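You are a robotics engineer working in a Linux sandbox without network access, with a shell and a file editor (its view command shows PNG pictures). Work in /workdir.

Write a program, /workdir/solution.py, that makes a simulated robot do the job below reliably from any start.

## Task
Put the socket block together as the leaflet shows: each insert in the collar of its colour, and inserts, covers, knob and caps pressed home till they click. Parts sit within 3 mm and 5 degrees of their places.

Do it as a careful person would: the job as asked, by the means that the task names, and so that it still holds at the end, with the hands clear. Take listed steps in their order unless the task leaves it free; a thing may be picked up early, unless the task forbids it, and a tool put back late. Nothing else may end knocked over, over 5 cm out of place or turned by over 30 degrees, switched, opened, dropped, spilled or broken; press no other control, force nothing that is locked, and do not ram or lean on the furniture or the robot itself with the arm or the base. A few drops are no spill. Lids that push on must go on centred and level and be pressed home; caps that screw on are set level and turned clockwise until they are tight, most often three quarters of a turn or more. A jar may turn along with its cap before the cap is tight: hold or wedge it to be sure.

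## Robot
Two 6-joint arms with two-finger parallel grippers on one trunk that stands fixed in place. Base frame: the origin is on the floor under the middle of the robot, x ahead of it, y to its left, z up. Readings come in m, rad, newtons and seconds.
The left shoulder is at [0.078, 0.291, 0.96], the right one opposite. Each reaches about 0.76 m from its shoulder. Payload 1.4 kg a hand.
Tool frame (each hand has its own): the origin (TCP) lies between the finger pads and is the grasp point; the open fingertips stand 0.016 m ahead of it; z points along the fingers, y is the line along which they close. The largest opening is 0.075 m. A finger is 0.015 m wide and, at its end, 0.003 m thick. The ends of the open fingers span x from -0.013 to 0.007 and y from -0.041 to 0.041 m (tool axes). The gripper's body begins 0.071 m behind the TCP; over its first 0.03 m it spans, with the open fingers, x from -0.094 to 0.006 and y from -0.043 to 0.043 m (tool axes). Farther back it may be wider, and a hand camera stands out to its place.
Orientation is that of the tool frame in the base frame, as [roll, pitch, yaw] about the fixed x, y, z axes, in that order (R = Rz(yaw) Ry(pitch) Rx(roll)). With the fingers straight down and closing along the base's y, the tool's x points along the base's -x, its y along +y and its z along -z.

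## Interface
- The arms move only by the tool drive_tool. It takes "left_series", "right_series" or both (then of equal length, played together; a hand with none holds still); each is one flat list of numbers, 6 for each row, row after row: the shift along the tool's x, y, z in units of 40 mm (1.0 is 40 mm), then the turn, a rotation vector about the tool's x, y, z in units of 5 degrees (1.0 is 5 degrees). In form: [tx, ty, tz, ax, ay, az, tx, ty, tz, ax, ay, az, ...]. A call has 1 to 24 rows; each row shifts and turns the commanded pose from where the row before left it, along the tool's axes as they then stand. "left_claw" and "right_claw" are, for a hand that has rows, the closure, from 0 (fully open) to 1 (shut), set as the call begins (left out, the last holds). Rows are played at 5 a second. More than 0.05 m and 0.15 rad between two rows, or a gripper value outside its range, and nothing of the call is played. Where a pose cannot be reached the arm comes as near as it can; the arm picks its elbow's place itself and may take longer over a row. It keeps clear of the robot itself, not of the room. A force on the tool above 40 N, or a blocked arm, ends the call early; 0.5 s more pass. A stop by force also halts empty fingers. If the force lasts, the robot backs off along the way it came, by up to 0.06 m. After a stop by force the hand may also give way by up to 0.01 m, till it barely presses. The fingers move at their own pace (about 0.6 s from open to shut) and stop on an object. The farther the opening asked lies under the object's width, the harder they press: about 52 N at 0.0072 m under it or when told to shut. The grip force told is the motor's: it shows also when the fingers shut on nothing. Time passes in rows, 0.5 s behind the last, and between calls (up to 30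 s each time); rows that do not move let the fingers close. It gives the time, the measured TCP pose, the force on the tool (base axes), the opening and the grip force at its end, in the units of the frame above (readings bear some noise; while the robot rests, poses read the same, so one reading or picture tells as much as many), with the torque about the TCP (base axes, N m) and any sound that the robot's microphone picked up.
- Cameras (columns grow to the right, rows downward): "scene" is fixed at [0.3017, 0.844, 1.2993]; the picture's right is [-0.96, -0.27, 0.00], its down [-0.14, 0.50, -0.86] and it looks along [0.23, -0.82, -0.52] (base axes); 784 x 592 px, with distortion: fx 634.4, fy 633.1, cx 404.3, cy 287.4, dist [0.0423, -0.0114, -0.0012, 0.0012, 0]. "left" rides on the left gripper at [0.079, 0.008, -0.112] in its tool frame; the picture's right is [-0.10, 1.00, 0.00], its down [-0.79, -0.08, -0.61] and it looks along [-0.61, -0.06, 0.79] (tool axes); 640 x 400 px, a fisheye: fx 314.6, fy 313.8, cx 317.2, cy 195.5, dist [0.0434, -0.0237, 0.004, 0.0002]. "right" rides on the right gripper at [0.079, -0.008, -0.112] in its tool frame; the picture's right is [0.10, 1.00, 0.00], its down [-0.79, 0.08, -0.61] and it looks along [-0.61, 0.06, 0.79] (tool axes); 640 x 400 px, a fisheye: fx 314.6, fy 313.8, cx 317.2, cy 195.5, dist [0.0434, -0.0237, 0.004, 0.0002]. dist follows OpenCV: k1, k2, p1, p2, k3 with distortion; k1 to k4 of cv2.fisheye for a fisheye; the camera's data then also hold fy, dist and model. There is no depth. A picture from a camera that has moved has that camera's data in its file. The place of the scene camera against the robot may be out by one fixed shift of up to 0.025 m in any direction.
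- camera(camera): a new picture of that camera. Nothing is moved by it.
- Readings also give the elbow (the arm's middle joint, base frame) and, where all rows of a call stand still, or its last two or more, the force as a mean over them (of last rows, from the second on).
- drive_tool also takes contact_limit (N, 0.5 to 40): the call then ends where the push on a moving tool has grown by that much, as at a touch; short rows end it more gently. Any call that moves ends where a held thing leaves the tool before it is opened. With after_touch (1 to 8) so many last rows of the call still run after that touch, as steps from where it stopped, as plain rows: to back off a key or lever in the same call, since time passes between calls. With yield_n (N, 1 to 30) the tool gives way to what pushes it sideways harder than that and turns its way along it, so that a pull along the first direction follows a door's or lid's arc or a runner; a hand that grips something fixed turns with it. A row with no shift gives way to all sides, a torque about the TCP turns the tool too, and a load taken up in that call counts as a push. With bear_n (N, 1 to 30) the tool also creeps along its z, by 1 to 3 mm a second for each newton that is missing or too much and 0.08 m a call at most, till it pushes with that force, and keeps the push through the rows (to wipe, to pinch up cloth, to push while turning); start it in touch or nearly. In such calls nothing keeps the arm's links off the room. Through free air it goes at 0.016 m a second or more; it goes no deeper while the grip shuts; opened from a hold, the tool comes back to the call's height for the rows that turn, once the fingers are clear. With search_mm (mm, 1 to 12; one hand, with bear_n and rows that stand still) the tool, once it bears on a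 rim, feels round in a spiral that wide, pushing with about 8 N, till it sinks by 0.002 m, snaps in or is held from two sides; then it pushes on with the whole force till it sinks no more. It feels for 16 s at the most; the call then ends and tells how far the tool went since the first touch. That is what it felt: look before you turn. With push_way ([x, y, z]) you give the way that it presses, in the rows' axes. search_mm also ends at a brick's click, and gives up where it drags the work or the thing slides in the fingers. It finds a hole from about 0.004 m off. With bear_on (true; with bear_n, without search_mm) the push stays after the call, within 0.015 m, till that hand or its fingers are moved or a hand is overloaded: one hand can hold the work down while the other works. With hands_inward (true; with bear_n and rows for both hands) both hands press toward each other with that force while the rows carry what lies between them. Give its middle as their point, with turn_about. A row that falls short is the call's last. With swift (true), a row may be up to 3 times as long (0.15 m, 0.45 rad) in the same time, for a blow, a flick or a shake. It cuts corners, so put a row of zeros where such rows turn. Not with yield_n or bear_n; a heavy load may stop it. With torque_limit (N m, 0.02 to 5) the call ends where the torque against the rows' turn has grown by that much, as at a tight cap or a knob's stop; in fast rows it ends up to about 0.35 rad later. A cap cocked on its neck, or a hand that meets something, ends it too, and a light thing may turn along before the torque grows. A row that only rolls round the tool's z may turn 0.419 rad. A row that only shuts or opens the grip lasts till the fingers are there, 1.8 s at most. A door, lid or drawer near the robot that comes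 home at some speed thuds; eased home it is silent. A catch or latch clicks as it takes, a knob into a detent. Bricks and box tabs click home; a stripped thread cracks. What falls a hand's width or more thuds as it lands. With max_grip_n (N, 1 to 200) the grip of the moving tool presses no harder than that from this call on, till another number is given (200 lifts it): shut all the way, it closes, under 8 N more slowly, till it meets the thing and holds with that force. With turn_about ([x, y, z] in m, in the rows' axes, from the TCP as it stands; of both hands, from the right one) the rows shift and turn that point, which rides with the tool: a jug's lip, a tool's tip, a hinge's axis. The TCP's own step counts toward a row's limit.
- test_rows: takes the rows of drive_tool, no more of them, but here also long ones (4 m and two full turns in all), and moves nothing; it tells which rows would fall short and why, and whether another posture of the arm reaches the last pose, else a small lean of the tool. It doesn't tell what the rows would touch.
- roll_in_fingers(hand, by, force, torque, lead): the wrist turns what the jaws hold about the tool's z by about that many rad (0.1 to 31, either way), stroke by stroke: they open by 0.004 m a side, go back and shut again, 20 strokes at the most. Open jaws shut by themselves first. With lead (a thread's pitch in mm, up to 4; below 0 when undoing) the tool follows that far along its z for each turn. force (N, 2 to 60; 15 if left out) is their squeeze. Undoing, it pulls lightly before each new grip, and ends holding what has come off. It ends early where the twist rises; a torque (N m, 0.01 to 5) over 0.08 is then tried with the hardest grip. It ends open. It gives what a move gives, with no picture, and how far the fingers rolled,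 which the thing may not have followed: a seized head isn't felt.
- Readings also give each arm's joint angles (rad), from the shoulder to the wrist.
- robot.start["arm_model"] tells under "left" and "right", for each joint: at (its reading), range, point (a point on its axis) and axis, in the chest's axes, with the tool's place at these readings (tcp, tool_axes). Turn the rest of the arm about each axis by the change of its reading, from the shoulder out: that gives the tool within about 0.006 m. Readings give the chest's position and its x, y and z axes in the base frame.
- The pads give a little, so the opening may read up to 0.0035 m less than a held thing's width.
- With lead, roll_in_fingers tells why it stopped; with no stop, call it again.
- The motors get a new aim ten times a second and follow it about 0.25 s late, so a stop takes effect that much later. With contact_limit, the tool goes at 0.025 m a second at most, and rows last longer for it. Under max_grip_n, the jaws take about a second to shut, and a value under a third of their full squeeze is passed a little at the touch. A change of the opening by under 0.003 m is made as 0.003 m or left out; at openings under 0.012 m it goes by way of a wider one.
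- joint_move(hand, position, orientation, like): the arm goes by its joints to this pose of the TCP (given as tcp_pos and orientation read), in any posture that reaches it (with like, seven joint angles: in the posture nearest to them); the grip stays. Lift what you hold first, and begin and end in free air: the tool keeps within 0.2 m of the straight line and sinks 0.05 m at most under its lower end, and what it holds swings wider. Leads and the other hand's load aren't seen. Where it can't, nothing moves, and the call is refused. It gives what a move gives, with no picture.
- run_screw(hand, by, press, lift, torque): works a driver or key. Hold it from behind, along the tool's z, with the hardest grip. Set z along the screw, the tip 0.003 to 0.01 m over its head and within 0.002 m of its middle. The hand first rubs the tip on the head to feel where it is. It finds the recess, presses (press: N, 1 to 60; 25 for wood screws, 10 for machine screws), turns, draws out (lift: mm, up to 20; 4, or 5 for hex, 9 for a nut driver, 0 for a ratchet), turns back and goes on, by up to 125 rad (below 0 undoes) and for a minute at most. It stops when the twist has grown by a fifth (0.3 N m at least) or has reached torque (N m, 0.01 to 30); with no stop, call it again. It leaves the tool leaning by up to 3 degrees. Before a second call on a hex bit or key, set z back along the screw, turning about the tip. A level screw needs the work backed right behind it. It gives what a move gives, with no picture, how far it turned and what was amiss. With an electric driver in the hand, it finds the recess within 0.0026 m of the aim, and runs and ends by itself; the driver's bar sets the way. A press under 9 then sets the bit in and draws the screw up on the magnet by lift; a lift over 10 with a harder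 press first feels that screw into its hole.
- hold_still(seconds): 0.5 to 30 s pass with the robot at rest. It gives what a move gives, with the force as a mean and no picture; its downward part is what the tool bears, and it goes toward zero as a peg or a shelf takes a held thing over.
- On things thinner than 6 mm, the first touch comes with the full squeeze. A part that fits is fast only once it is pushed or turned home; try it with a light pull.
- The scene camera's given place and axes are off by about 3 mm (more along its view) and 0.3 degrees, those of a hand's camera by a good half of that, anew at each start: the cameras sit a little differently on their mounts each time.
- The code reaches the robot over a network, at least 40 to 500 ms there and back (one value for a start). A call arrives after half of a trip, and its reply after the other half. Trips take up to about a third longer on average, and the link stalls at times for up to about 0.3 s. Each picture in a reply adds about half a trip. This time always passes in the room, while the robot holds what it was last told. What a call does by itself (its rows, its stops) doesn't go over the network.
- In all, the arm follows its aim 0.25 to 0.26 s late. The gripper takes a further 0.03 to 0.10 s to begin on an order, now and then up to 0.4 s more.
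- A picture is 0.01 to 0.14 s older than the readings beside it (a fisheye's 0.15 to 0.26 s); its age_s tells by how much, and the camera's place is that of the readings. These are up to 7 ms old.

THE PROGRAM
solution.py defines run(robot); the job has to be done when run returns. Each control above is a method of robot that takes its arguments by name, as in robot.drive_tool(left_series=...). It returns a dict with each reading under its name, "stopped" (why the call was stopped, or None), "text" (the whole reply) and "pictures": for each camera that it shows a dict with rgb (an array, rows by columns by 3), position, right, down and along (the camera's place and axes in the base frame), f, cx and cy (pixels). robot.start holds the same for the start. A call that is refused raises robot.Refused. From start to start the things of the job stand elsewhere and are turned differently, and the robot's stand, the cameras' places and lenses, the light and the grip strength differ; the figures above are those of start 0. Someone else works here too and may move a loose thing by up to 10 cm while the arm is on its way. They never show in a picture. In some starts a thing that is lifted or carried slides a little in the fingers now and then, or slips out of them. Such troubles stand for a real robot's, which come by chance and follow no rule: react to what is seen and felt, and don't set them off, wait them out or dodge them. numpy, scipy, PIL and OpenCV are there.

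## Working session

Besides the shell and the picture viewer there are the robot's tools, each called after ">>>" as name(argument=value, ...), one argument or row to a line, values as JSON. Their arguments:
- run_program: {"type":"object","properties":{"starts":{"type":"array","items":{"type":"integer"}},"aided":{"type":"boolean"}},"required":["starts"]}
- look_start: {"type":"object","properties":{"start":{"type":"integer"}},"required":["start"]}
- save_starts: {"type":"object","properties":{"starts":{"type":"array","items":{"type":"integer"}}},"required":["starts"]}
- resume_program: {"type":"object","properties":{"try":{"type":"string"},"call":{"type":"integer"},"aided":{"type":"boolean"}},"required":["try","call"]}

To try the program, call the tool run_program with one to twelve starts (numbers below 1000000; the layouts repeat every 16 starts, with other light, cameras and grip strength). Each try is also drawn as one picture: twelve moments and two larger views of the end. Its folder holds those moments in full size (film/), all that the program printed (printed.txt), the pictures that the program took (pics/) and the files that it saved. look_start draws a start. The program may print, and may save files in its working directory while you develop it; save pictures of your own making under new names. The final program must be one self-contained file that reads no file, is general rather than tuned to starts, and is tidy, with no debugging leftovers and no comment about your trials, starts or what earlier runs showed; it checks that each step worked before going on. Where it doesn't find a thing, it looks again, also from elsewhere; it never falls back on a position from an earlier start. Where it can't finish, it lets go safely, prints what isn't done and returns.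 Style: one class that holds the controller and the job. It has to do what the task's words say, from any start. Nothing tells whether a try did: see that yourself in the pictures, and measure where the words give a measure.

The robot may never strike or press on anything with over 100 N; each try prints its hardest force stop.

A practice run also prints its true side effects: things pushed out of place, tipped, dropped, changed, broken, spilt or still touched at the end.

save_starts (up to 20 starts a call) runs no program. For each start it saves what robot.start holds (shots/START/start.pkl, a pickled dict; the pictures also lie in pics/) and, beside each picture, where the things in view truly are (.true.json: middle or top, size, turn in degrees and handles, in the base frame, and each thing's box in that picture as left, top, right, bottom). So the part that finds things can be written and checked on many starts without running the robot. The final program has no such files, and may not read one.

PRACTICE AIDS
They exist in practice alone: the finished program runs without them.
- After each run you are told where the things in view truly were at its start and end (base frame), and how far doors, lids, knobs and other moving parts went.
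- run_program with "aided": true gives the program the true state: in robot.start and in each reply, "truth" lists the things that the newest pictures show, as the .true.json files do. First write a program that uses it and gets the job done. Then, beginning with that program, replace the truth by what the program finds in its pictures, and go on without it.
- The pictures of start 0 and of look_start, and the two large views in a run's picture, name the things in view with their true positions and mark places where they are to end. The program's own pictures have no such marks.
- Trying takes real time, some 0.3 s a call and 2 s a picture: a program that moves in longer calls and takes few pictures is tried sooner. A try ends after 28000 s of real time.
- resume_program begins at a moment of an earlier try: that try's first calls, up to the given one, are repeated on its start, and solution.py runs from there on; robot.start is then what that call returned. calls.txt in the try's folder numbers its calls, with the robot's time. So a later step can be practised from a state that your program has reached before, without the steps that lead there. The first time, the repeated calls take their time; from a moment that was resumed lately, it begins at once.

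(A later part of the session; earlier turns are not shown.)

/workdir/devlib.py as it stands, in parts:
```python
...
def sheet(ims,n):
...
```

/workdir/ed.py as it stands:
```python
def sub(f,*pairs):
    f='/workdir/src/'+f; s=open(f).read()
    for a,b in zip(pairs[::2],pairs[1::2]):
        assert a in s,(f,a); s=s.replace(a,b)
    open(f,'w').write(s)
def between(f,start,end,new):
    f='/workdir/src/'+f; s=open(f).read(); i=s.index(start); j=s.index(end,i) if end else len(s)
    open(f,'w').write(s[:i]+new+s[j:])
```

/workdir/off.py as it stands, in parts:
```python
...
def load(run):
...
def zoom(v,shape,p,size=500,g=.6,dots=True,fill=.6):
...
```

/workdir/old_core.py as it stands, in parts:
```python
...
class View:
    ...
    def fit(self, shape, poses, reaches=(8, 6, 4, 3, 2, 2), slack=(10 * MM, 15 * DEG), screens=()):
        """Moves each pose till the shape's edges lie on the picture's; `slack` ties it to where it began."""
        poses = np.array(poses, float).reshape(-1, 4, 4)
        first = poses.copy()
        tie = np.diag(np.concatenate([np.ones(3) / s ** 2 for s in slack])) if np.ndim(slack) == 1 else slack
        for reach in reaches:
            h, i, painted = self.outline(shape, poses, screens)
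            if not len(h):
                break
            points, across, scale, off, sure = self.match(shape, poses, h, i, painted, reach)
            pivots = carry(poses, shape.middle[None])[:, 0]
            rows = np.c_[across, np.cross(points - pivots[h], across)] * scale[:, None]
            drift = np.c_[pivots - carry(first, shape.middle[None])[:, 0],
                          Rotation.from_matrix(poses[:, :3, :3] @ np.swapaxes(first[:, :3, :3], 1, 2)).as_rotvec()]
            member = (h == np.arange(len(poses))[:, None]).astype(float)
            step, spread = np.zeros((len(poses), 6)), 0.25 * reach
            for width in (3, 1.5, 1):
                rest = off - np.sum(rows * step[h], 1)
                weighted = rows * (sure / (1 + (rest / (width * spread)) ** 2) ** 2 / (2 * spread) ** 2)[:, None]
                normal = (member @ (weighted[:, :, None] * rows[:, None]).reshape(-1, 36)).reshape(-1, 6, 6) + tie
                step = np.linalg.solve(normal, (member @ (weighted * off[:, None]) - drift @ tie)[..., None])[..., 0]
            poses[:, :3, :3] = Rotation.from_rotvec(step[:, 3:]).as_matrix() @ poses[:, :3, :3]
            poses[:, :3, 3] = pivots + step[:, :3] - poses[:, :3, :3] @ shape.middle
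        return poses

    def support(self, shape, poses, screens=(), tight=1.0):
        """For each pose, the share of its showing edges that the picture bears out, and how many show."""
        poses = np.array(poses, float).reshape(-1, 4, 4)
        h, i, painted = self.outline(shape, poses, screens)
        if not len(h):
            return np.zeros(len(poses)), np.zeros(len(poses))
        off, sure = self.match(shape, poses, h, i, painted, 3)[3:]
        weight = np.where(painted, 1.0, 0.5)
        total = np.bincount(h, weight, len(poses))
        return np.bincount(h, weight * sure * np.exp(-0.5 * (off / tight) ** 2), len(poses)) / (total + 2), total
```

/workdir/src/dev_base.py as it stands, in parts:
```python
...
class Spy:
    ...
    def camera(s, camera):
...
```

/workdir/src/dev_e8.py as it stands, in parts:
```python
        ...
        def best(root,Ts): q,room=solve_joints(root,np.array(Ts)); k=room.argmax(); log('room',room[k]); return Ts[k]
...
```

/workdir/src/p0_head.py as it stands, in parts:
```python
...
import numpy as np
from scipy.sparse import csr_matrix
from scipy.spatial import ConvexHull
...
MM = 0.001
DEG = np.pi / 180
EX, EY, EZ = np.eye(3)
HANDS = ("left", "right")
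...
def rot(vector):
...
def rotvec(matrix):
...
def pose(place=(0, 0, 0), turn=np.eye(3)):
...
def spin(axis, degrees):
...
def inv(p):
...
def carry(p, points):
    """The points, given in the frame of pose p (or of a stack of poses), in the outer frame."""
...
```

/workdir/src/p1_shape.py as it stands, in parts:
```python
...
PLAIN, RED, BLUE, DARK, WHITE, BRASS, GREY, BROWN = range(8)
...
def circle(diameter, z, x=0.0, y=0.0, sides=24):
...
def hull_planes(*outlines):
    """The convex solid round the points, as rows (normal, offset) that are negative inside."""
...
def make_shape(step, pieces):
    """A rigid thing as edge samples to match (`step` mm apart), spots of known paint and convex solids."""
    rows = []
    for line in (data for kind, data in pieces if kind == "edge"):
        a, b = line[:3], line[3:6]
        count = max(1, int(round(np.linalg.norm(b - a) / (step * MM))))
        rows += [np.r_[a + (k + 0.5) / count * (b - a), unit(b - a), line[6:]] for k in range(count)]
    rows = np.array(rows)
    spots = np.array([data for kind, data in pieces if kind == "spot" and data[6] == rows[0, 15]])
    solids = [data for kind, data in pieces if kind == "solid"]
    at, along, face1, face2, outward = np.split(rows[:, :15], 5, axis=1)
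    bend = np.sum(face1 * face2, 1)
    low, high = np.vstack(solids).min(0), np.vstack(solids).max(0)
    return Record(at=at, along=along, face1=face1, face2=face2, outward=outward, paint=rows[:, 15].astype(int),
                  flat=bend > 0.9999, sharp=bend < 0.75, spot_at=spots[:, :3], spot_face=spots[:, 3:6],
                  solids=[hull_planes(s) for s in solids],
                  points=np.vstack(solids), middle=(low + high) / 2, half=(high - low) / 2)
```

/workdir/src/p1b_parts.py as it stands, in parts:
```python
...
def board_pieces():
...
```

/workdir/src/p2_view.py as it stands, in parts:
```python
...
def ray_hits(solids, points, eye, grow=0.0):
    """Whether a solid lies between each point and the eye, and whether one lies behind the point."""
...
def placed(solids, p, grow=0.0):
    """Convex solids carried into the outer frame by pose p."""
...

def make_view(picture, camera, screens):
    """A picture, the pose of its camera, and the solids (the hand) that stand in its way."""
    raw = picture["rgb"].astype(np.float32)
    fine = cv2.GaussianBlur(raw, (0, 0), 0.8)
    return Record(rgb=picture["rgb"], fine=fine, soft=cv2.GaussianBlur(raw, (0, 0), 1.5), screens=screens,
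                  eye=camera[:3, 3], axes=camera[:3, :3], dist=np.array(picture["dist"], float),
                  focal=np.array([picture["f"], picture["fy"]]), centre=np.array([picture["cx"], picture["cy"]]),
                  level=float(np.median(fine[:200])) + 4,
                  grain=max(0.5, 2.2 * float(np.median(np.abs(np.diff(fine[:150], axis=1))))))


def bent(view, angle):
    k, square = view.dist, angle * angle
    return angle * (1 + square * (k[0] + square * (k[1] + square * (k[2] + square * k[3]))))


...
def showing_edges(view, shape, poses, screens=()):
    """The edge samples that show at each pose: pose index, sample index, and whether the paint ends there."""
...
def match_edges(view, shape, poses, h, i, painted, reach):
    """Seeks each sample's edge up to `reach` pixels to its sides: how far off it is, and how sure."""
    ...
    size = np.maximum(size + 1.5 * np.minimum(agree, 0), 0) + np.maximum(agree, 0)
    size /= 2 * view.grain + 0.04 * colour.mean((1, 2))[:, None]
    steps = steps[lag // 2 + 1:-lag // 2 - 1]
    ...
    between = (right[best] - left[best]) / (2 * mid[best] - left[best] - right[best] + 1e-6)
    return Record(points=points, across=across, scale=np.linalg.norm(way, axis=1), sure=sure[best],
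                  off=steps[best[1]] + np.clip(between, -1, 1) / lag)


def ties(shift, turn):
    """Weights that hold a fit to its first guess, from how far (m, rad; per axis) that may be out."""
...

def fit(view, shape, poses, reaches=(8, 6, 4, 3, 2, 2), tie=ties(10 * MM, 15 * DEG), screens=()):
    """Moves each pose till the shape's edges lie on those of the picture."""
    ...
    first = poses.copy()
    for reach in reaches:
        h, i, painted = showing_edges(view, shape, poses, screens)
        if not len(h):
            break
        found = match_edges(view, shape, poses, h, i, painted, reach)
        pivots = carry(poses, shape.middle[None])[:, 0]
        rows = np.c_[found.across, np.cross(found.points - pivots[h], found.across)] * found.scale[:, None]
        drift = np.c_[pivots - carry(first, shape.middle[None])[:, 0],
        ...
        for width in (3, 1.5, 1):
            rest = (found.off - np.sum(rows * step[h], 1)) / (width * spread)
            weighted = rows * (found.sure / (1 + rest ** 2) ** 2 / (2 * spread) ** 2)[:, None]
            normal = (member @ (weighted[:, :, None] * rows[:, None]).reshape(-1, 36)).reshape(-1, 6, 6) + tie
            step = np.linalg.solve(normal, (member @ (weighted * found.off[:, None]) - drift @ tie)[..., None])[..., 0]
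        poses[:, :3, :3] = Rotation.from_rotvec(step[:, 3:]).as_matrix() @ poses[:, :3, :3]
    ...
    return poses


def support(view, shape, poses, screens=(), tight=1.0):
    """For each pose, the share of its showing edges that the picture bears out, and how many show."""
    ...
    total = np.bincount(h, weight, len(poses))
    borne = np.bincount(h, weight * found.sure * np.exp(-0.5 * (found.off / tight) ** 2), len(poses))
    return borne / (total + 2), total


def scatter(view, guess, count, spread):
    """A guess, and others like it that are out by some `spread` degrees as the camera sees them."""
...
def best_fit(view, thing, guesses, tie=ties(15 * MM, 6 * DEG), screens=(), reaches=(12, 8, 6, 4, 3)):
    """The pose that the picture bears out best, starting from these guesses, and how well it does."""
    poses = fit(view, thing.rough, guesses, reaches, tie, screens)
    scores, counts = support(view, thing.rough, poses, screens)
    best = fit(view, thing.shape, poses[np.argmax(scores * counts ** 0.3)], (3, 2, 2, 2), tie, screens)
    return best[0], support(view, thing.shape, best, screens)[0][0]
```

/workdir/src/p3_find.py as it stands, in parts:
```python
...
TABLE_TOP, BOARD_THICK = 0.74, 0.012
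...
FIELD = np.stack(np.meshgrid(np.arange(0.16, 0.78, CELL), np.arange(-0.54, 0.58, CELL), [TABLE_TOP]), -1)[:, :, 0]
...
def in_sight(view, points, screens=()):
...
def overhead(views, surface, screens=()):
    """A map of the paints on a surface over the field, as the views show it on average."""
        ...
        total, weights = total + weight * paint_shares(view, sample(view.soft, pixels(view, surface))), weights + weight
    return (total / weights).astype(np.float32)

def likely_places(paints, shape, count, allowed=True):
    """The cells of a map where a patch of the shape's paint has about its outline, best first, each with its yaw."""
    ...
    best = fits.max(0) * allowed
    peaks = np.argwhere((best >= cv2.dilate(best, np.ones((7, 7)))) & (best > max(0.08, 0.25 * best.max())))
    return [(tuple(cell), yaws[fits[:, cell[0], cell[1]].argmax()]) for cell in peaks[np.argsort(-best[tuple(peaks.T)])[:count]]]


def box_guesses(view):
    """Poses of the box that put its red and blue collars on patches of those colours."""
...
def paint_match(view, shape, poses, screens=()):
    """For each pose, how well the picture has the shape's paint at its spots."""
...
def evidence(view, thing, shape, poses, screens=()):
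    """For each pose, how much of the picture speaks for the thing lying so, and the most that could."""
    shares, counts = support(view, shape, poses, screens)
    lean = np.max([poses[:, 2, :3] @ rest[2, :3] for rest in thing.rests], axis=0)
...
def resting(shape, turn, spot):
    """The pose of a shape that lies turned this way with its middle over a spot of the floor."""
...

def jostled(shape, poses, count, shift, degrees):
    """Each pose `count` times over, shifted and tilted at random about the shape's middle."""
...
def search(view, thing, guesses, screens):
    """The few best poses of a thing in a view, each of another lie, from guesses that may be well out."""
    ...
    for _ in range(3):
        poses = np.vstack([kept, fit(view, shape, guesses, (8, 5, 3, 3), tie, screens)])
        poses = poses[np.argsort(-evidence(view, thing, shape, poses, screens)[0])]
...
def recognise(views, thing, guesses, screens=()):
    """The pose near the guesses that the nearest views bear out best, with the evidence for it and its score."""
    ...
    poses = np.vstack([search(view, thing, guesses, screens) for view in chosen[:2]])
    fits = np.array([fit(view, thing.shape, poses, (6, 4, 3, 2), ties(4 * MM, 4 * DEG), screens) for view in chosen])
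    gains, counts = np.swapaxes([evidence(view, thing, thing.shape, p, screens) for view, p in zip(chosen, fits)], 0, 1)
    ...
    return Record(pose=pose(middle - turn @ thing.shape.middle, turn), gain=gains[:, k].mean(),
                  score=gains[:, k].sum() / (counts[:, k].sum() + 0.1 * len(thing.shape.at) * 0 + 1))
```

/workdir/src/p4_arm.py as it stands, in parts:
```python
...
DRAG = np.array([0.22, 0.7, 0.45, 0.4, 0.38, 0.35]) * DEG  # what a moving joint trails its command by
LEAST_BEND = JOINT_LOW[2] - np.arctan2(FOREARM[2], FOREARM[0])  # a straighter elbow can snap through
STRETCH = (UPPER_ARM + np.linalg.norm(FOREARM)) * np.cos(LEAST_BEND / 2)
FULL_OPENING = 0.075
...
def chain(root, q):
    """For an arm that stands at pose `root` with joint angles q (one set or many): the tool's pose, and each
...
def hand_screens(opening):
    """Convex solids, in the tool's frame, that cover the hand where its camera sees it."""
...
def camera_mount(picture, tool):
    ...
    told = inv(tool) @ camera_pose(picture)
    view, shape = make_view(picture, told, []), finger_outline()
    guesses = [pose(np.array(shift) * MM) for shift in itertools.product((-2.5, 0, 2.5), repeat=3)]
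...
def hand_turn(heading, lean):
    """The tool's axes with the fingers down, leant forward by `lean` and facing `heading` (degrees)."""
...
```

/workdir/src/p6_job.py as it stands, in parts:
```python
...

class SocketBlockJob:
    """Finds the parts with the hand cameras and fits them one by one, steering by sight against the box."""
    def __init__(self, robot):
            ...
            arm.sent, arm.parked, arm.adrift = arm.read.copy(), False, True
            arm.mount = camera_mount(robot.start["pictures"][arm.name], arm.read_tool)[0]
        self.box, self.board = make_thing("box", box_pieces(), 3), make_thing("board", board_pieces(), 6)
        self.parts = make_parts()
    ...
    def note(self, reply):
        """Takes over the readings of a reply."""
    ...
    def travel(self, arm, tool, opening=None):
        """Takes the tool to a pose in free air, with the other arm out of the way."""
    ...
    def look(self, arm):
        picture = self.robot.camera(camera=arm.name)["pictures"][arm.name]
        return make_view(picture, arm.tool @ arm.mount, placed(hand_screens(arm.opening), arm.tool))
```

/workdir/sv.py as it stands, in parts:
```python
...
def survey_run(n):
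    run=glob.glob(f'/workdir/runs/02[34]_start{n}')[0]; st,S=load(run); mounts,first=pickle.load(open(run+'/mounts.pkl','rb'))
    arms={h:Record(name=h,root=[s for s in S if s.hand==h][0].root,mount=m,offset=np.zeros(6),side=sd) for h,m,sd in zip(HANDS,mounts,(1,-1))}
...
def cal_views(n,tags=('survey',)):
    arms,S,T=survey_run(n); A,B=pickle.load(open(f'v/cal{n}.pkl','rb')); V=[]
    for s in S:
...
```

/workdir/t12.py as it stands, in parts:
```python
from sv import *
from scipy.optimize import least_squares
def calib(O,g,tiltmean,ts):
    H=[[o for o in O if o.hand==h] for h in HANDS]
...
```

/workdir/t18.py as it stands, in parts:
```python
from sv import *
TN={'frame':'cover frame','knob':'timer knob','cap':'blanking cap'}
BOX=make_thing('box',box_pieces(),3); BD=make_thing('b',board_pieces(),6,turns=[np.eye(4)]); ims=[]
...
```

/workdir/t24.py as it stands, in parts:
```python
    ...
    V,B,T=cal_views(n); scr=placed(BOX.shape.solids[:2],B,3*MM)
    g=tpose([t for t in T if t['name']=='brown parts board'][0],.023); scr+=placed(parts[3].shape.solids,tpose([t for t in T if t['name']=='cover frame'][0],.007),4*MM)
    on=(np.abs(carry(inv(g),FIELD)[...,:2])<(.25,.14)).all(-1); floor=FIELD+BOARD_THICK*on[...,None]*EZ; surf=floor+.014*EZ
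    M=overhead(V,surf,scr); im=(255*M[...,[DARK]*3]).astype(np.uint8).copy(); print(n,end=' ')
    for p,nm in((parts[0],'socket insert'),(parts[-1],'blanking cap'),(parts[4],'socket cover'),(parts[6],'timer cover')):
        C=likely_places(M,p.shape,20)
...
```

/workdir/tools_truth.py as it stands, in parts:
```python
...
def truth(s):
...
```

View /workdir/v/s.png

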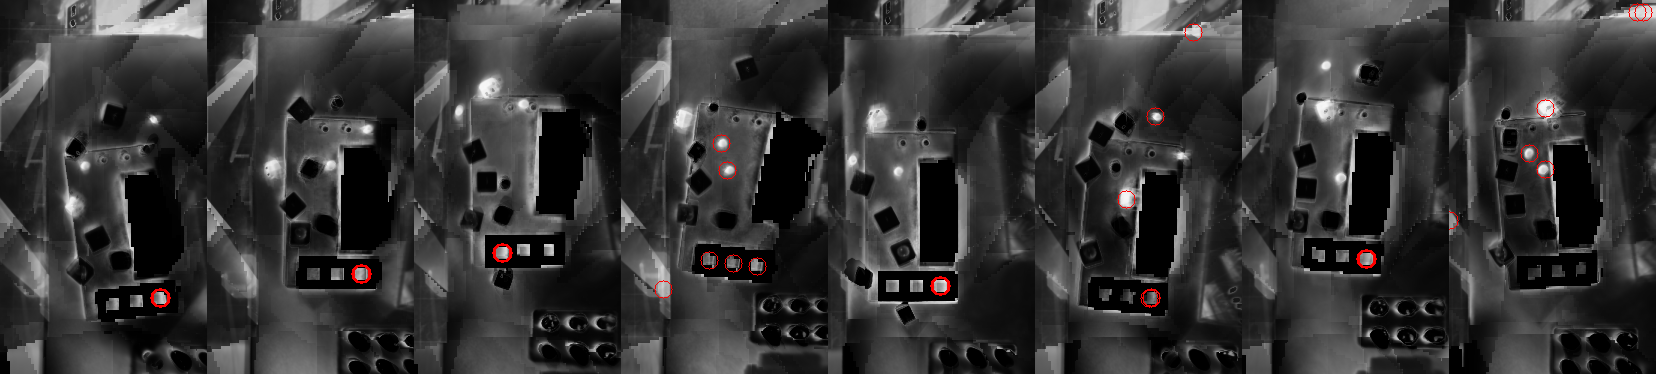

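```bash
cd /workdir && cat > /tmp/e.py <<'EOF'
from ed import *
sub('p0_head.py','from scipy.sparse import','from scipy.optimize import least_squares\nfrom scipy.sparse import')
sub('p3_find.py',' + 0.1 * len(thing.shape.at) * 0 + 1))',' + 1))',
'''    return (total / weights).astype(np.float32)''','''    usual = np.median((total / weights)[weights[..., 0] > 0.3], axis=0) if np.max(weights) > 0.3 else 0
    return ((total + 0.1 * usual) / weights).astype(np.float32)''',
'''    peaks = np.argwhere((best >= cv2.dilate(best, np.ones((7, 7)))) & (best > max(0.08, 0.25 * best.max())))
    return [(tuple(cell), yaws[fits[:, cell[0], cell[1]].argmax()]) for cell in peaks[np.argsort(-best[tuple(peaks.T)])[:count]]]
''','''    places = []
    while len(places) < count and best.max() > 0.06:
        cell = np.unravel_index(best.argmax(), best.shape)
        places.append((cell, yaws[fits[:, cell[0], cell[1]].argmax()]))
        best[np.linalg.norm(FIELD - FIELD[cell], axis=-1) < max(radius, 0.025)] = 0
    return places
''')
open('src/p65_see.py','w').write('''
    # ------------------------------------------------------------ finding things

    def survey(self):
        """Pictures of the whole work area, from both hands."""
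        views = []
        for arm in self.arms:
            for x, y, z, heading, lean in SURVEY:
                self.travel(arm, pose((x, y * arm.side, z), hand_turn(heading * arm.side, lean)), FULL_OPENING)
                views.append(self.look(arm))
        return views

    def find_box(self, views):
        """Finds the empty box by its red and blue collars. Gives each view that shows it well, with its pose there."""
        found = [best_fit(view, self.box, np.vstack([scatter(view, guess, 5, 1.5) for guess in guesses]))
                 + (view,) for view in views if (guesses := box_guesses(view))]
        if not found:
            raise RuntimeError("the box is not to be seen")
        self.box.pose = max(found, key=lambda f: np.prod(support(f[2], self.box.shape, f[0]) ** np.array([[3], [1]])))[0]
        sightings = []
        for view in views:
            if support(view, self.box.shape, self.box.pose)[1][0] > 100:
                seen, score = best_fit(view, self.box, scatter(view, self.box.pose, 30, 2.5))
                if score > 0.5 and support(view, self.box.shape, seen)[1][0] > 150:
                    sightings.append((view, seen))
        return sightings

    def calibrate(self, sightings):
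        """Corrects each arm's joint readings and footing so that all views agree on one box, standing on the board."""
        first = self.box.pose
        seen_from = [(view, inv(view.tool) @ seen) for view, seen in sightings]

        def adopt(x):
            for arm, (offset, footing) in zip(self.arms, x[6:].reshape(2, 2, 6)):
                arm.offset, arm.root = offset, arm.told_root @ pose(footing[:3], rot(footing[3:]))
            self.box.pose = pose(first[:3, 3] + x[:3], rot(x[3:6]) @ first[:3, :3])

        def misfits(x):
            adopt(x)
            box = self.box.pose
            out = [[(box[2, 3] - 0.02 * box[2, 1] - TABLE_TOP - BOARD_THICK) / MM, box[2, 0] / (0.3 * DEG)]]
            for view, seen in seen_from:
                seen = chain(view.arm.root, view.read + view.arm.offset)[0] @ seen
                out += [(seen - box)[:3, 3] / (1.5 * MM), rotvec(seen @ inv(box)) / (0.3 * DEG)]
            for arm in self.arms:
                reads = np.array([arm.read] + [view.read for view, _ in seen_from if view.arm is arm])
                out += [(chain(arm.root, reads + arm.offset)[0] - chain(arm.told_root, reads)[0])[:, :3, 3].mean(0) / (4 * MM),
                        arm.offset / JOINT_DOUBT, (rotvec(arm.root) - FOOTING_TILT) / FOOTING_DOUBT]
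            return np.concatenate(out)

        adopt(least_squares(misfits, np.zeros(30), loss="soft_l1").x)
        self.note(self.reply)

    def floor(self):
        """The points of the field at the height of what a loose part would lie on there."""
        on_board = (np.abs(carry(inv(self.board.pose), FIELD) - self.board.shape.middle) < self.board.shape.half)[..., :2]
        return FIELD + BOARD_THICK * on_board.all(-1)[..., None] * EZ

    def find_board(self, views):
        screens = placed(self.box.shape.solids[:2], self.box.pose, 3 * MM)
        paints = overhead(views, FIELD + BOARD_THICK * EZ, screens)
        under_box = np.linalg.norm(FIELD - self.box.pose[:3, 3], axis=-1) < 0.15
        (cell, yaw), = likely_places(paints, self.board.shape, 1, under_box)
        guess = pose(FIELD[cell]) @ spin(EZ, yaw)
        guess = guess @ spin(EZ, 180 * (guess[:3, 0] @ self.box.pose[:3, 0] < 0))
        self.board.pose = guess
''')
sub('p6_job.py','''        return make_view(picture, arm.tool @ arm.mount, placed(hand_screens(arm.opening), arm.tool))
''','''        return self.aim(make_view(picture, arm=arm, read=arm.read, opening=arm.opening))

    @staticmethod
    def aim(view):
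        """Sets a view's camera and the hand in its way where the arm's readings put them."""
        view.tool = chain(view.arm.root, view.read + view.arm.offset)[0]
        return mount_view(view, view.tool @ view.arm.mount, placed(hand_screens(view.opening), view.tool))
''')
between('p2_view.py','def make_view','def bent','''def make_view(picture, **facts):
    raw = picture["rgb"].astype(np.float32)
    fine = cv2.GaussianBlur(raw, (0, 0), 0.8)
    return Record(rgb=picture["rgb"], fine=fine, soft=cv2.GaussianBlur(raw, (0, 0), 1.5),
                  dist=np.array(picture["dist"], float), level=float(np.median(fine[:200])) + 4,
                  focal=np.array([picture["f"], picture["fy"]]), centre=np.array([picture["cx"], picture["cy"]]),
                  grain=max(0.5, 2.2 * float(np.median(np.abs(np.diff(fine[:150], axis=1))))), **facts)


def mount_view(view, camera, screens=()):
    """Gives a view the pose of its camera, and the solids that stand in its way."""
    view.eye, view.axes, view.screens = camera[:3, 3], camera[:3, :3], list(screens)
    return view


''')
sub('p4_arm.py','make_view(picture, told, [])','mount_view(make_view(picture), told)',
'LEAST_BEND =','''JOINT_DOUBT = np.array([0.6, 0.7, 0.8, 2.5, 1.5, 2.5]) * DEG  # how far a joint's reading may be out
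FOOTING_TILT, FOOTING_DOUBT = np.array([0, -1.2, 0]) * DEG, np.array([0.4, 0.4, 0.2]) * DEG
LEAST_BEND =''')
sub('p6_job.py','class SocketBlockJob:','''# Places of the left tool to look over the work from (x, y, z, heading, lean); the right one's are mirrored.
SURVEY = [(0.28, 0.06, 0.97, -15, 15), (0.36, 0.03, 0.97, -30, 15), (0.44, 0.24, 0.93, -45, 15),
          (0.48, 0.42, 0.93, -75, 15), (0.36, 0.36, 0.93, -90, -15), (0.32, 0.30, 0.97, 5, 15)]


class SocketBlockJob:''')
EOF
PYTHONPATH=. python3 /tmp/e.py; mv src/p6_job.py src/p60_job.py; mv src/p7_work.py src/p70_work.py; ls src
cat > core.py <<'EOF'
import glob,os
def log(*a): pass
def show(*a): pass
exec(''.join(open(f).read() for f in sorted(glob.glob('/workdir/src/p[0-9]*.py'))))
EOF
cat > fake.py <<'EOF'
"""A job object fed from stored survey runs."""
from off import *
from tools_truth import truth
TN={'frame':'cover frame','knob':'timer knob','cap':'blanking cap'}
def tpose(t,h=None): return pose(np.array(t['centre'])-[0,0,(h or t['size'][2])/2],rot(EZ*t['yaw']*DEG))
def job(n):
    run=glob.glob(f'/workdir/runs/02[34]_start{n}')[0]; st,S=load(run); mounts,first=pickle.load(open(run+'/mounts.pkl','rb'))
    st=dict(st); st['pictures']=first; J=SocketBlockJob(Record(start=st))
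    V=[J.aim(make_view(s.pic,arm=J.arms[HANDS.index(s.hand)],read=s.q,opening=s.opening,tag=s.tag,truth=s.truth)) for s in S]
    return J,V,truth(n%16)
def caljob(n):
    J,V,T=job(n); A,B,board=pickle.load(open(f'v/cal{n}.pkl','rb'))
    for a,(root,off) in zip(J.arms,A): a.root,a.offset=root,off
    J.box.pose=B; J.board.pose=board; J.note(J.reply)
    return J,[J.aim(v) for v in V],T
EOF
cat > t25.py <<'EOF'
from fake import *
for n in map(int,sys.argv[1:]):
    J,V,T=job(n); V=[v for v in V if v.tag=='survey']; t0=time.time()
    ng=[len(box_guesses(v)) for v in V]
    s=J.find_box(V); t1=time.time(); g=tpose([t for t in T if t['name']=='wall box'][0],.051); b0=J.box.pose
    J.calibrate(s); V=[J.aim(v) for v in V]; J.find_board(V); gb=tpose([t for t in T if t['name']=='brown parts board'][0],.023)
    print(n,''.join(map(str,ng)),[v.arm.name[0] for v,_ in s].count('l'),len(s),((b0-g)[:3,3]*1000).round(),((J.box.pose-g)[:3,3]*1000).round(1),np.degrees(rotvec(J.box.pose@inv(g))).round(1),'board',((J.board.pose-gb)[:3,3]*1000).round(),np.degrees(rotvec(J.board.pose@inv(gb))).round(1),round(t1-t0),round(time.time()-t1),flush=True)
    pickle.dump(([(a.root,a.offset) for a in J.arms],J.box.pose,J.board.pose),open(f'v/cal{n}.pkl','wb'))
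EOF
export OMP_NUM_THREADS=1; (python3 t25.py $(seq 16 23) > /tmp/a.txt 2>&1 &  python3 t25.py $(seq 24 31) > /tmp/b.txt 2>&1; wait); cat /tmp/a.txt /tmp/b.txt
```

```text
dev_base.py
dev_collect.py
dev_e1.py
dev_e2.py
dev_e3.py
dev_e4.py
dev_e5.py
dev_e6.py
dev_e7.py
dev_e8.py
dev_exp.py
dev_id.py
p0_head.py
p1_shape.py
p1b_parts.py
p2_view.py
p3_find.py
p4_arm.py
p5_plan.py
p60_job.py
p65_see.py
p70_work.py
16 451301140008 4 7 [ -1. -11.   6.] [ 0.7 -1.3  0.8] [-0.  -0.3  0.8] board [-8. -4.  0.] [ 0.   0.  -0.4] 10 3
17 055402571007 6 11 [-3.  8.  3.] [ 0.4 -1.1  0.5] [ 0.  -0.1  0.4] board [-10.  -4.   0.] [0.  0.  0.2] 10 2
18 451104164205 5 10 [ 3.  2. -2.] [3.  0.7 0.7] [-0.1 -0.1  0.9] board [-5. -3.  0.] [ 0.   0.  -0.2] 8 2
19 302103145400 5 11 [ -5. -11.  -9.] [-3.8 -3.7 -1.6] [-0.5  6.3  0.5] board [ -6. -18.   0.] [ 0.  0. -1.] 8 3
20 442214211005 5 10 [  6. -17.   5.] [-0.2 -0.6  0.6] [-0.1  0.3 -0.4] board [-4. -2.  0.] [ 0.   0.  -1.2] 7 2
21 6642061210010 5 10 [  2. -10.   0.] [0.8 0.5 0.8] [ 0.1 -0.2  0.1] board [-4.  0.  0.] [ 0.  0. -0.] 9 2
22 341003340103 5 10 [  4. -12.   8.] [-0.8 -0.1  0.6] [0.1 0.4 0.3] board [-9. -1.  0.] [0. 0. 1.] 8 2
23 141205550004 5 10 [4. 3. 4.] [ 0.9 -1.7  0.5] [-0.   0.1 -0.9] board [-7. -4.  0.] [0.  0.  0.4] 8 3
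24 664106153407 5 10 [ 7. -5.  6.] [0.5 1.1 0.5] [ 0.1  0.3 -0.1] board [-13.   0.   0.] [ 0.   0.  -0.4] 8 2
25 0141013500010 4 8 [-13.   2. -13.] [4.4 0.2 0.9] [ 0.2 -0.6 -0.3] board [ -5. -15.   0.] [0.  0.  2.2] 7 2
26 674006772007 5 10 [ -4.  -7. -10.] [2.  0.  0.5] [0.1 0.1 0.5] board [-9. -3.  0.] [0.  0.  1.4] 11 2
27 664206565503 5 11 [-17. -32. -15.] [-4.4 -0.6  0.1] [-0.1  6.8 -0.5] board [ -4. -43.   0.] [ 0.   0.  -1.2] 11 3
28 351005864106 5 10 [-1.  3.  2.] [ 0.3 -0.4  0.7] [0.1 0.1 0.5] board [-12.  -6.   0.] [0.  0.  3.6] 11 3
29 6500036642011 5 10 [-8. -0. -5.] [2.9 0.5 0.6] [ 0.2 -0.3  0.9] board [ -5. -14.   0.] [0.  0.  2.2] 9 3
30 554103130005 6 11 [-7. -8.  0.] [-1.1 -0.4  0.8] [ 0.  -0.2 -0.5] board [-13. -15.   0.] [0. 0. 1.] 8 3
31 773203241102 6 10 [4. 0. 6.] [-1.1  3.1  1. ] [ 0.  -0.5 -0.2] board [-11.   1.   0.] [0.  0.  1.2] 8 2
```

```bash
cd /workdir && cat > /tmp/e.py <<'EOF'
from ed import *
sub('p2_view.py','''    return Record(points=points, across=across, scale=np.linalg.norm(way, axis=1), sure=sure[best],
                  off=steps[best[1]] + np.clip(between, -1, 1) / lag)
''','''    return points, across * np.linalg.norm(way, axis=1)[:, None], steps[best[1]] + np.clip(between, -1, 1) / lag, sure[best]


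def matches(views, shape, poses, reach, screens):
    """For all edge samples that show: pose and sample index, paint flag, place, pixels per metre across, offset, trust."""
    showing = [(view, showing_edges(view, shape, poses, screens)) for view in views]
    found = [edges + match_edges(view, shape, poses, *edges, reach) for view, edges in showing if len(edges[0])]
    return [np.concatenate(column) for column in zip(*found)]
''',
'def fit(view, shape, poses,','def fit(views, shape, poses,',
'''        h, i, painted = showing_edges(view, shape, poses, screens)
        if not len(h):
            break
        found = match_edges(view, shape, poses, h, i, painted, reach)
''','''        found = matches(views, shape, poses, reach, screens)
        if not found:
            break
        h, _, _, points, across, off, sure = found
''',
'np.c_[found.across, np.cross(found.points - pivots[h], found.across)] * found.scale[:, None]','np.c_[across, np.cross(points - pivots[h], across)]',
'(found.off - np.sum','(off - np.sum','(found.sure / (1','(sure / (1','weighted * found.off[:, None]','weighted * off[:, None]',
'def support(view, shape','def support(views, shape',
'''    h, i, painted = showing_edges(view, shape, poses, screens)
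    if not len(h):
        return np.zeros(len(poses)), np.zeros(len(poses))
    found = match_edges(view, shape, poses, h, i, painted, 3)
''','''    found = matches(views, shape, poses, 3, screens)
    if not found:
        return np.zeros((2, len(poses)))
    h, i, painted, _, _, off, sure = found
''','weight * found.sure * np.exp(-0.5 * (found.off / tight)','weight * sure * np.exp(-0.5 * (off / tight)',
'fit(view, thing.rough','fit([view], thing.rough','support(view, thing.rough','support([view], thing.rough','= fit(view, thing.shape','= fit([view], thing.shape','support(view, thing.shape','support([view], thing.shape')
sub('p3_find.py','support(view, shape','support([view], shape','fit(view, shape','fit([view], shape','fit(view, thing.shape','fit([view], thing.shape')
sub('p4_arm.py','fit(view, shape','fit([view], shape','support(view, shape','support([view], shape')
sub('p65_see.py','support(f[2],','support([f[2]],','support(view, self','support([view], self',
'''        self.board.pose = guess
''','''        guesses = [guess @ pose((x, y, 0)) for x in np.linspace(-0.045, 0.045, 7) for y in (-0.015, 0, 0.015)]
        level = ties(np.array([30, 30, 0.01]) * MM, np.array([0.01, 0.01, 5]) * DEG)
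        poses = fit(views, self.board.shape, guesses, (12, 8, 6, 6), level, screens)
        self.board.pose = poses[support(views, self.board.shape, poses, screens, 2)[0].argmax()]
''')
sub('p60_job.py','board_pieces(), 6)','board_pieces(), 12)')
EOF
PYTHONPATH=. python3 /tmp/e.py
cat > t26.py <<'EOF'
from fake import *
for n in map(int,sys.argv[1:]):
    J,V,T=caljob(n); V=[v for v in V if v.tag=='survey']; t1=time.time()
    J.find_board(V); gb=tpose([t for t in T if t['name']=='brown parts board'][0],.023); g=tpose([t for t in T if t['name']=='wall box'][0],.051)
    print(n,'board',((J.board.pose-gb)[:3,3]*1000).round(),np.degrees(rotvec(J.board.pose@inv(gb))).round(1),'box',((J.box.pose-g)[:3,3]*1000).round(1),round(time.time()-t1),flush=True)
    pickle.dump(([(a.root,a.offset) for a in J.arms],J.box.pose,J.board.pose),open(f'v/cal{n}.pkl','wb'))
EOF
cat > par.sh <<'EOF'
#!/bin/bash
export OMP_NUM_THREADS=1 OPENBLAS_NUM_THREADS=1
(python3 $1 $(seq 16 23) > /tmp/a.txt 2>&1 &  python3 $1 $(seq 24 31) > /tmp/b.txt 2>&1; wait); cat /tmp/a.txt /tmp/b.txt
EOF
chmod +x par.sh; ./par.sh t26.py
```

```text
16 board [ 1. -2.  0.] [0.  0.  0.7] box [ 0.7 -1.3  0.8] 2
17 board [ 2. -4.  0.] [ 0.  -0.   0.4] box [ 0.4 -1.1  0.5] 1
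18 board [3. 1. 0.] [ 0.  -0.   0.7] box [3.  0.7 0.7] 2
19 board [-1. -3.  0.] [-0.   0.   0.1] box [-3.8 -3.7 -1.6] 2
20 board [1. 1. 0.] [-0.   0.  -0.4] box [-0.2 -0.6  0.6] 2
21 board [1. 1. 0.] [0.  0.  0.2] box [0.8 0.5 0.8] 2
22 board [-0.  3.  0.] [0.  0.  0.1] box [-0.8 -0.1  0.6] 2
23 board [ 3. -1.  0.] [ 0.  0. -1.] box [ 0.9 -1.7  0.5] 3
24 board [2. 2. 0.] [ 0.  -0.  -0.3] box [0.5 1.1 0.5] 2
25 board [ 5. -1.  0.] [-0.   0.  -0.2] box [4.4 0.2 0.9] 1
26 board [2. 1. 0.] [-0.  -0.   0.3] box [2.  0.  0.5] 2
27 board [-0. -0.  0.] [0.  0.  0.3] box [-4.4 -0.6  0.1] 2
28 board [ 1. -0.  0.] [0.  0.  0.4] box [ 0.3 -0.4  0.7] 2
29 board [4. 4. 0.] [-0.  -0.   0.9] box [2.9 0.5 0.6] 2
30 board [ 0. -0.  0.] [ 0.  -0.  -0.3] box [-1.1 -0.4  0.8] 2
31 board [-0.  4.  0.] [ 0.  -0.  -0.3] box [-1.1  3.1  1. ] 3
```

```bash
cd /workdir && cat >> src/p65_see.py <<'EOF'

    def screens(self, skip=None):
        """Solids round the box and the loose parts whose places are known."""
        out = placed(self.box.shape.solids[:2], self.box.pose, 2 * MM)
        for part in self.parts:
            if part.pose is not None and part is not skip:
                out += placed([part.shape.bounds], part.pose, MM)
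        return out

    def find_parts(self, views, wanted, allowed=True):
        """Finds what it can of the wanted parts, the large ones first, so that they can be left out of the search."""
        floor = self.floor()
        for part in wanted:
            part.pose = None
        for _, alike in itertools.groupby(sorted(wanted, key=lambda p: -p.shape.half[0]), lambda p: p.shape.half[0]):
            alike, screens, finds = list(alike), self.screens(), []
            paints = overhead(views, floor + 0.014 * EZ, screens)
            free = allowed & ~ray_hits(screens, floor + 0.014 * EZ, 100 * EZ)[0]
            for part in {part.name: part for part in alike}.values():
                rivals = sum(other.shape.paint[0] == part.shape.paint[0] for other in alike)
                for cell, yaw in likely_places(paints, part.shape, rivals + 2, free):
                    finds.append((part.name, recognise(views, part, lies(part, floor[cell], yaw), screens)))
            self.finds += finds  #D
            for name, found in sorted(finds, key=lambda find: -find[1].gain * find[1].score):
                part = next((part for part in alike if part.name == name and part.pose is None), None)
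                taken = [centre(other, other.pose) for other in self.parts if other.pose is not None]
                if part and found.score > 0.2 and all(np.linalg.norm(centre(part, found.pose) - c) > 0.022 for c in taken):
                    part.pose = found.pose
                    part.found = found  #D
EOF
cat > /tmp/e.py <<'EOF'
from ed import *
sub('p1_shape.py','''solids=[hull_planes(s) for s in solids],
''','''solids=[hull_planes(s) for s in solids], bounds=np.c_[np.vstack([np.eye(3), -np.eye(3)]), np.r_[-high, low]],
''')
sub('p3_find.py','def jostled(','''def lies(part, spot, yaw):
    """The ways in which a part may lie over a spot."""
    if len(part.rests) == 1:
        return resting(part.shape, spin(EZ, yaw), spot + 0.008 * EZ)[None]
    return np.array([resting(part.shape, spin(EZ, yaw + more) @ rest, spot) for rest in part.rests
                     for more in range(0, 1 if len(part.turns) > 4 and rest[2, 2] ** 2 > 0.5 else 180, 30)])


def centre(thing, p):
    return p[:3, :3] @ thing.shape.middle + p[:3, 3]


def jostled(''')
EOF
PYTHONPATH=. python3 /tmp/e.py
cat > t27.py <<'EOF'
from fake import *
def tilt(p): return np.degrees(np.arccos(np.clip(p[2,2],-1,1)))
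def judge(p,P,T):
    m=centre(p,P); c=[t for t in T if t['name']==TN.get(p.name,p.name)]; t=min(c,key=lambda t:np.linalg.norm(m-t['centre'])); d=np.linalg.norm(m-t['centre'])
    dy=(np.degrees(np.arctan2(P[1,0],P[0,0]))-t['yaw']+90)%180-90
    if p.name=='timer cover': dy=(dy+45)%90-45
    bad=d>.012 or abs(tilt(P)-t['tilt'])>10 or (len(p.turns)<4 and t['tilt']<40 and abs(dy)>12)
    return bad,f"d{d*1000:.0f} t{tilt(P):.0f}:{t['tilt']} y{dy:.0f}"
if __name__=='__main__':
  for n in map(int,sys.argv[1:]):
    J,V,T=caljob(n); V=[v for v in V if v.tag=='survey']; t1=time.time(); J.finds=[]
    J.find_parts(V,J.parts); o=[]
    for p in J.parts:
        if p.pose is None: o.append(f'[{p.name} MISSING]'); continue
        bad,s=judge(p,p.pose,T); o.append(f'[{p.name} {p.found.score:.2f} {s}]' if bad else f'{p.found.score:.2f}')
    print(n,*o,round(time.time()-t1),flush=True)
    pickle.dump([p.pose for p in J.parts],open(f'v/parts{n}.pkl','wb'))
EOF
./par.sh t27.py
```

```text
16 [socket insert MISSING] [switch insert 0.38 d3 t172:0 y-3] 0.64 0.53 0.72 0.64 0.39 [knob 0.78 d12 t4:0 y-42] 0.63 [cap 0.43 d6 t85:0 y-3] 38
17 [socket insert MISSING] 0.65 0.75 0.65 0.81 0.71 0.52 0.87 0.58 [cap MISSING] 38
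18 0.60 0.63 0.70 0.54 0.75 0.63 0.66 [knob 0.83 d12 t3:0 y-25] 0.51 [cap 0.21 d405 t98:0 y65] 40
19 [socket insert MISSING] 0.57 0.68 0.59 0.85 0.69 0.44 0.85 0.64 0.60 35
20 [socket insert MISSING] 0.72 [timer insert 0.31 d10 t124:26 y4] 0.67 0.83 0.74 0.48 0.85 0.53 0.56 36
21 0.40 [switch insert 0.41 d3 t178:0 y1] [timer insert 0.49 d3 t178:0 y-0] 0.68 0.81 0.57 0.54 0.89 0.66 0.57 34
22 0.59 0.63 0.69 0.61 0.85 0.61 0.62 [knob 0.45 d7 t59:34 y-36] 0.63 [cap 0.33 d52 t59:0 y19] 37
23 [socket insert MISSING] [switch insert 0.47 d4 t176:0 y-1] 0.74 0.62 [socket cover MISSING] 0.73 0.65 0.86 0.60 0.44 35
24 [socket insert 0.21 d8 t86:24 y-4] [switch insert 0.28 d7 t91:0 y79] 0.68 0.54 0.80 0.68 0.44 0.82 0.68 0.64 37
25 0.40 0.44 0.76 0.61 0.81 0.67 0.48 0.55 0.61 0.56 38
26 0.39 0.61 0.68 0.60 0.85 0.64 0.54 [knob 0.85 d12 t3:0 y-33] [cap 0.54 d13 t1:0 y-28] 0.54 41
27 0.49 [switch insert 0.33 d8 t179:0 y0] 0.64 0.65 0.85 0.58 0.53 [knob 0.59 d12 t2:0 y-58] 0.68 0.58 36
28 [socket insert MISSING] 0.68 0.68 0.66 0.65 0.70 0.46 [knob 0.49 d4 t178:0 y-29] 0.61 [cap 0.23 d243 t68:0 y59] 35
29 0.42 [switch insert 0.34 d4 t174:0 y-2] [timer insert 0.20 d9 t177:27 y-14] 0.57 0.85 0.60 0.49 0.86 0.65 0.49 30
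30 0.58 [switch insert 0.46 d9 t178:0 y-0] 0.69 0.65 0.88 0.75 0.57 0.89 0.64 0.60 29
31 [socket insert MISSING] 0.67 0.72 0.76 0.80 0.62 0.62 0.69 0.49 0.50 31
```

```bash
cd /workdir && cat > t28.py <<'EOF'
from t27 import *
ims=[]
for n,k in [(16,0),(17,0),(19,0),(23,0),(16,1),(21,2),(30,1),(24,1)]:
    J,V,T=caljob(n); V=[v for v in V if v.tag=='survey']; P=pickle.load(open(f'v/parts{n}.pkl','rb'))
    for p,q in zip(J.parts,P): p.pose=q
    p=J.parts[k]; t=[t for t in T if t['name']==p.name][0]; scr=J.screens(p)
    g=tpose(t); spots=carry(g,p.rough.spot_at)
    worth=np.array([in_sight(v,spots,scr).mean()**3/np.linalg.norm(spots.mean(0)-v.eye) for v in V]); ch=[V[i] for i in np.argsort(-worth)[:3]]
    print(n,p.name,t['tilt'],np.sort(worth)[::-1][:4])
    for v in ch:
        G=jostled(p.shape,g[None],40,3*MM,3+t['tilt']*.5); F=fit([v],p.rough,G,(8,5,3,3),ties(np.array([15,15,4])*MM,12*DEG),scr); e=evidence(v,p,p.rough,F,scr)[0]; F=fit([v],p.shape,F[e.argmax()],(3,2),screens=scr)
        G=lies(p,np.r_[t['centre'][:2],t['centre'][2]-t['size'][2]/2],0); S=search(v,p,G,scr); S=fit([v],p.shape,S,(3,2),screens=scr)
        print('   true',judge(p,F[0],T)[1],support([v],p.shape,F,scr)[0],paint_match(v,p.shape,F,scr),evidence(v,p,p.shape,F,scr)[0],'| search',[judge(p,s,T)[1] for s in S[:2]],evidence(v,p,p.shape,S,scr)[0])
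        ims.append(zoom(v,p.shape,F[0],240,dots=False,fill=.9))
cv2.imwrite('v/s.png',sheet(ims,6))
EOF
python3 t28.py
```

```text
16 socket insert 0 [2.94 2.93 2.91 2.6 ]
   true d8 t1:0 y1 [0.79] [0.83] [234.9] | search ['d8 t1:0 y1', 'd3 t177:0 y0'] [234.85 101.95  68.31  54.98]
   true d8 t1:0 y1 [0.75] [0.65] [195.83] | search ['d8 t1:0 y1', 'd11 t175:0 y0'] [195.77 101.5   52.61  46.13]
   true d5 t1:0 y0 [0.77] [0.6] [193.69] | search ['d5 t1:0 y0', 'd11 t80:0 y38'] [192.35 105.17  55.5   64.78]
17 socket insert 90 [3.09 2.82 2.77 2.61]
   true d4 t84:90 y-7 [0.39] [0.79] [41.2] | search ['d8 t89:90 y-1', 'd5 t87:90 y40'] [133.74  46.55  45.53  19.39]
   true d8 t96:90 y28 [0.5] [0.59] [47.77] | search ['d6 t90:90 y1', 'd10 t94:90 y-72'] [198.24  82.41  59.36  48.46]
   true d7 t90:90 y-1 [0.71] [0.83] [188.57] | search ['d7 t90:90 y-1', 'd8 t85:90 y8'] [188.35  72.86  76.1   56.7 ]
19 socket insert 90 [2.96 2.87 2.42 2.27]
   true d13 t89:90 y-84 [0.5] [0.7] [84.05] | search ['d3 t90:90 y-0', 'd12 t90:90 y87'] [188.49  82.2   69.7   59.22]
   true d1 t68:90 y78 [0.37] [0.86] [23.27] | search ['d5 t90:90 y-0', 'd14 t105:90 y58'] [173.38  62.51  57.14  38.72]
   true d9 t76:90 y14 [0.55] [0.92] [73.66] | search ['d7 t89:90 y-0', 'd6 t89:90 y-7'] [151.67 120.18 105.37  96.94]
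23 socket insert 19 [3.55 2.62 2.38 2.23]
   true d3 t11:19 y-1 [0.67] [0.87] [152.84] | search ['d3 t11:19 y-1', 'd4 t174:19 y-0'] [152.4   67.81  63.8   66.34]
   true d7 t18:19 y-1 [0.75] [0.84] [216.49] | search ['d7 t18:19 y-1', 'd11 t158:19 y1'] [216.36 115.22  70.67  59.15]
   true d4 t18:19 y-1 [0.82] [0.83] [206.67] | search ['d4 t18:19 y-1', 'd7 t95:19 y-2'] [206.6  107.34  93.05  65.42]
16 switch insert 0 [3.44 2.71 2.48 2.39]
   true d4 t1:0 y1 [0.8] [0.96] [269.73] | search ['d4 t1:0 y1', 'd2 t176:0 y-1'] [269.7  126.21 107.91 108.72]
   true d5 t1:0 y1 [0.73] [0.99] [233.37] | search ['d5 t1:0 y1', 'd21 t97:0 y-2'] [232.69  81.62  91.47  88.85]
   true d2 t2:0 y1 [0.7] [0.92] [204.34] | search ['d2 t2:0 y1', 'd11 t113:0 y-3'] [204.25  89.39  79.18  73.34]
21 timer insert 0 [3.37 2.61 2.6  2.23]
   true d3 t1:0 y-0 [0.8] [0.97] [276.68] | search ['d3 t1:0 y-0', 'd4 t176:0 y1'] [276.52 137.31  93.89  71.46]
   true d5 t1:0 y-0 [0.86] [0.87] [250.51] | search ['d5 t1:0 y-0', 'd3 t91:0 y45'] [250.41 133.96 104.22  84.45]
   true d4 t0:0 y-0 [0.85] [0.93] [289.9] | search ['d4 t0:0 y-0', 'd5 t177:0 y-1'] [289.89 137.34  83.3   85.71]
30 switch insert 0 [3.57 2.67 2.5  2.28]
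   true d3 t0:0 y-0 [0.83] [0.89] [285.79] | search ['d3 t0:0 y-0', 'd7 t179:0 y0'] [285.81 141.97  93.14  69.2 ]
   true d5 t1:0 y-1 [0.69] [0.92] [200.94] | search ['d5 t1:0 y-1', 'd9 t100:0 y-1'] [201.38  90.87  81.9   76.91]
   true d3 t2:0 y1 [0.8] [0.88] [221.48] | search ['d2 t2:0 y1', 'd3 t75:0 y-2'] [221.51 126.06  96.16  83.69]
24 switch insert 0 [2.95 2.56 2.35 1.97]
   true d6 t1:0 y1 [0.75] [0.93] [248.6] | search ['d6 t1:0 y1', 'd6 t177:0 y1'] [248.44 113.67  83.05  84.84]
   true d3 t2:0 y1 [0.75] [0.88] [228.65] | search ['d3 t2:0 y1', 'd11 t75:0 y8'] [228.71 106.24  90.19  88.85]
   true d3 t2:0 y0 [0.68] [0.95] [195.56] | search ['d3 t2:0 y0', 'd4 t173:0 y-3'] [195.    86.68  74.11  60.77]
```

```bash
cd /workdir && cat > t29.py <<'EOF'
from t27 import *
ims=[]
for n in map(int,sys.argv[1:]):
    J,V,T=caljob(n); V=[v for v in V if v.tag=='survey']; P=pickle.load(open(f'v/parts{n}.pkl','rb')); floor=J.floor(); o=[]
    for ks,nk in (((0,1,2),(3,4,5,6)),((7,8),(1,2,3,4,5,6))):
        for i,(p,q) in enumerate(zip(J.parts,P)): p.pose=q if i in nk else None
        if 8 in ks: t=[t for t in T if t['name']=='socket insert'][0]; J.parts[0].pose=tpose(t)
        scr=J.screens(); surf=floor+J.parts[ks[0]].shape.half[2]*EZ; M=overhead(V,surf,scr); free=~ray_hits(scr,surf,100*EZ)[0]
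        for k in ks:
            p=J.parts[k]; C=likely_places(M,p.shape,12,free)
            for t in [t for t in T if t['name']==TN.get(p.name,p.name)]:
                d=np.array([np.linalg.norm(surf[c][:2]-t['centre'][:2]) for c,y in C]); i=d.argmin(); o.append(f"{p.name[:2]} #{i if d[i]<.03 else '-'} {d[i]*1000:.0f}")
            if k==0:
                im=(255*M[...,[DARK]*3]).astype(np.uint8).copy()
                for c,y in C[:4]: cv2.circle(im,(int(c[1]),int(c[0])),9,(0,0,255))
                cv2.imwrite(f'/tmp/m{n}.png',im)
    print(n,*o,sep=' | ')
EOF
./par.sh t29.py; python3 -c "
from off import *
cv2.imwrite('v/s.png',sheet([cv2.imread(f'/tmp/m{n}.png') for n in range(16,32)],8))"
```

```text
16 | so #2 16 | sw #0 14 | ti #0 8 | kn #0 0 | ca #0 3 | ca #1 4
17 | so #2 13 | sw #0 9 | ti #1 6 | kn #0 5 | ca #3 3 | ca #1 6
18 | so #4 12 | sw #0 13 | ti #0 13 | kn #0 2 | ca #3 2 | ca #0 8
19 | so #5 11 | sw #0 12 | ti #0 7 | kn #0 1 | ca #1 3 | ca #0 3
20 | so #5 14 | sw #0 9 | ti #2 16 | kn #0 3 | ca #2 1 | ca #1 1
21 | so #0 11 | sw #0 16 | ti #0 13 | kn #0 1 | ca #1 4 | ca #0 2
22 | so #4 16 | sw #0 14 | ti #2 13 | kn #0 2 | ca #3 2 | ca #0 0
23 | so #5 12 | sw #0 14 | ti #0 13 | kn #0 1 | ca #0 2 | ca #1 1
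24 | so #0 2 | sw #0 14 | ti #0 8 | kn #0 3 | ca #0 2 | ca #1 1
25 | so #1 3 | sw #0 5 | ti #0 4 | kn #0 8 | ca #1 3 | ca #0 5
26 | so #0 13 | sw #0 10 | ti #1 9 | kn #0 4 | ca #1 2 | ca #0 3
27 | so #0 13 | sw #0 12 | ti #1 14 | kn #0 1 | ca #1 1 | ca #0 4
28 | so #6 15 | sw #0 14 | ti #0 8 | kn #0 1 | ca #2 3 | ca #9 4
29 | so #1 11 | sw #0 11 | ti #0 13 | kn #0 9 | ca #2 10 | ca #1 7
30 | so #4 13 | sw #0 9 | ti #0 9 | kn #0 2 | ca #1 0 | ca #0 1
31 | so #5 15 | sw #1 19 | ti #0 14 | kn #0 3 | ca #2 6 | ca #0 5
```

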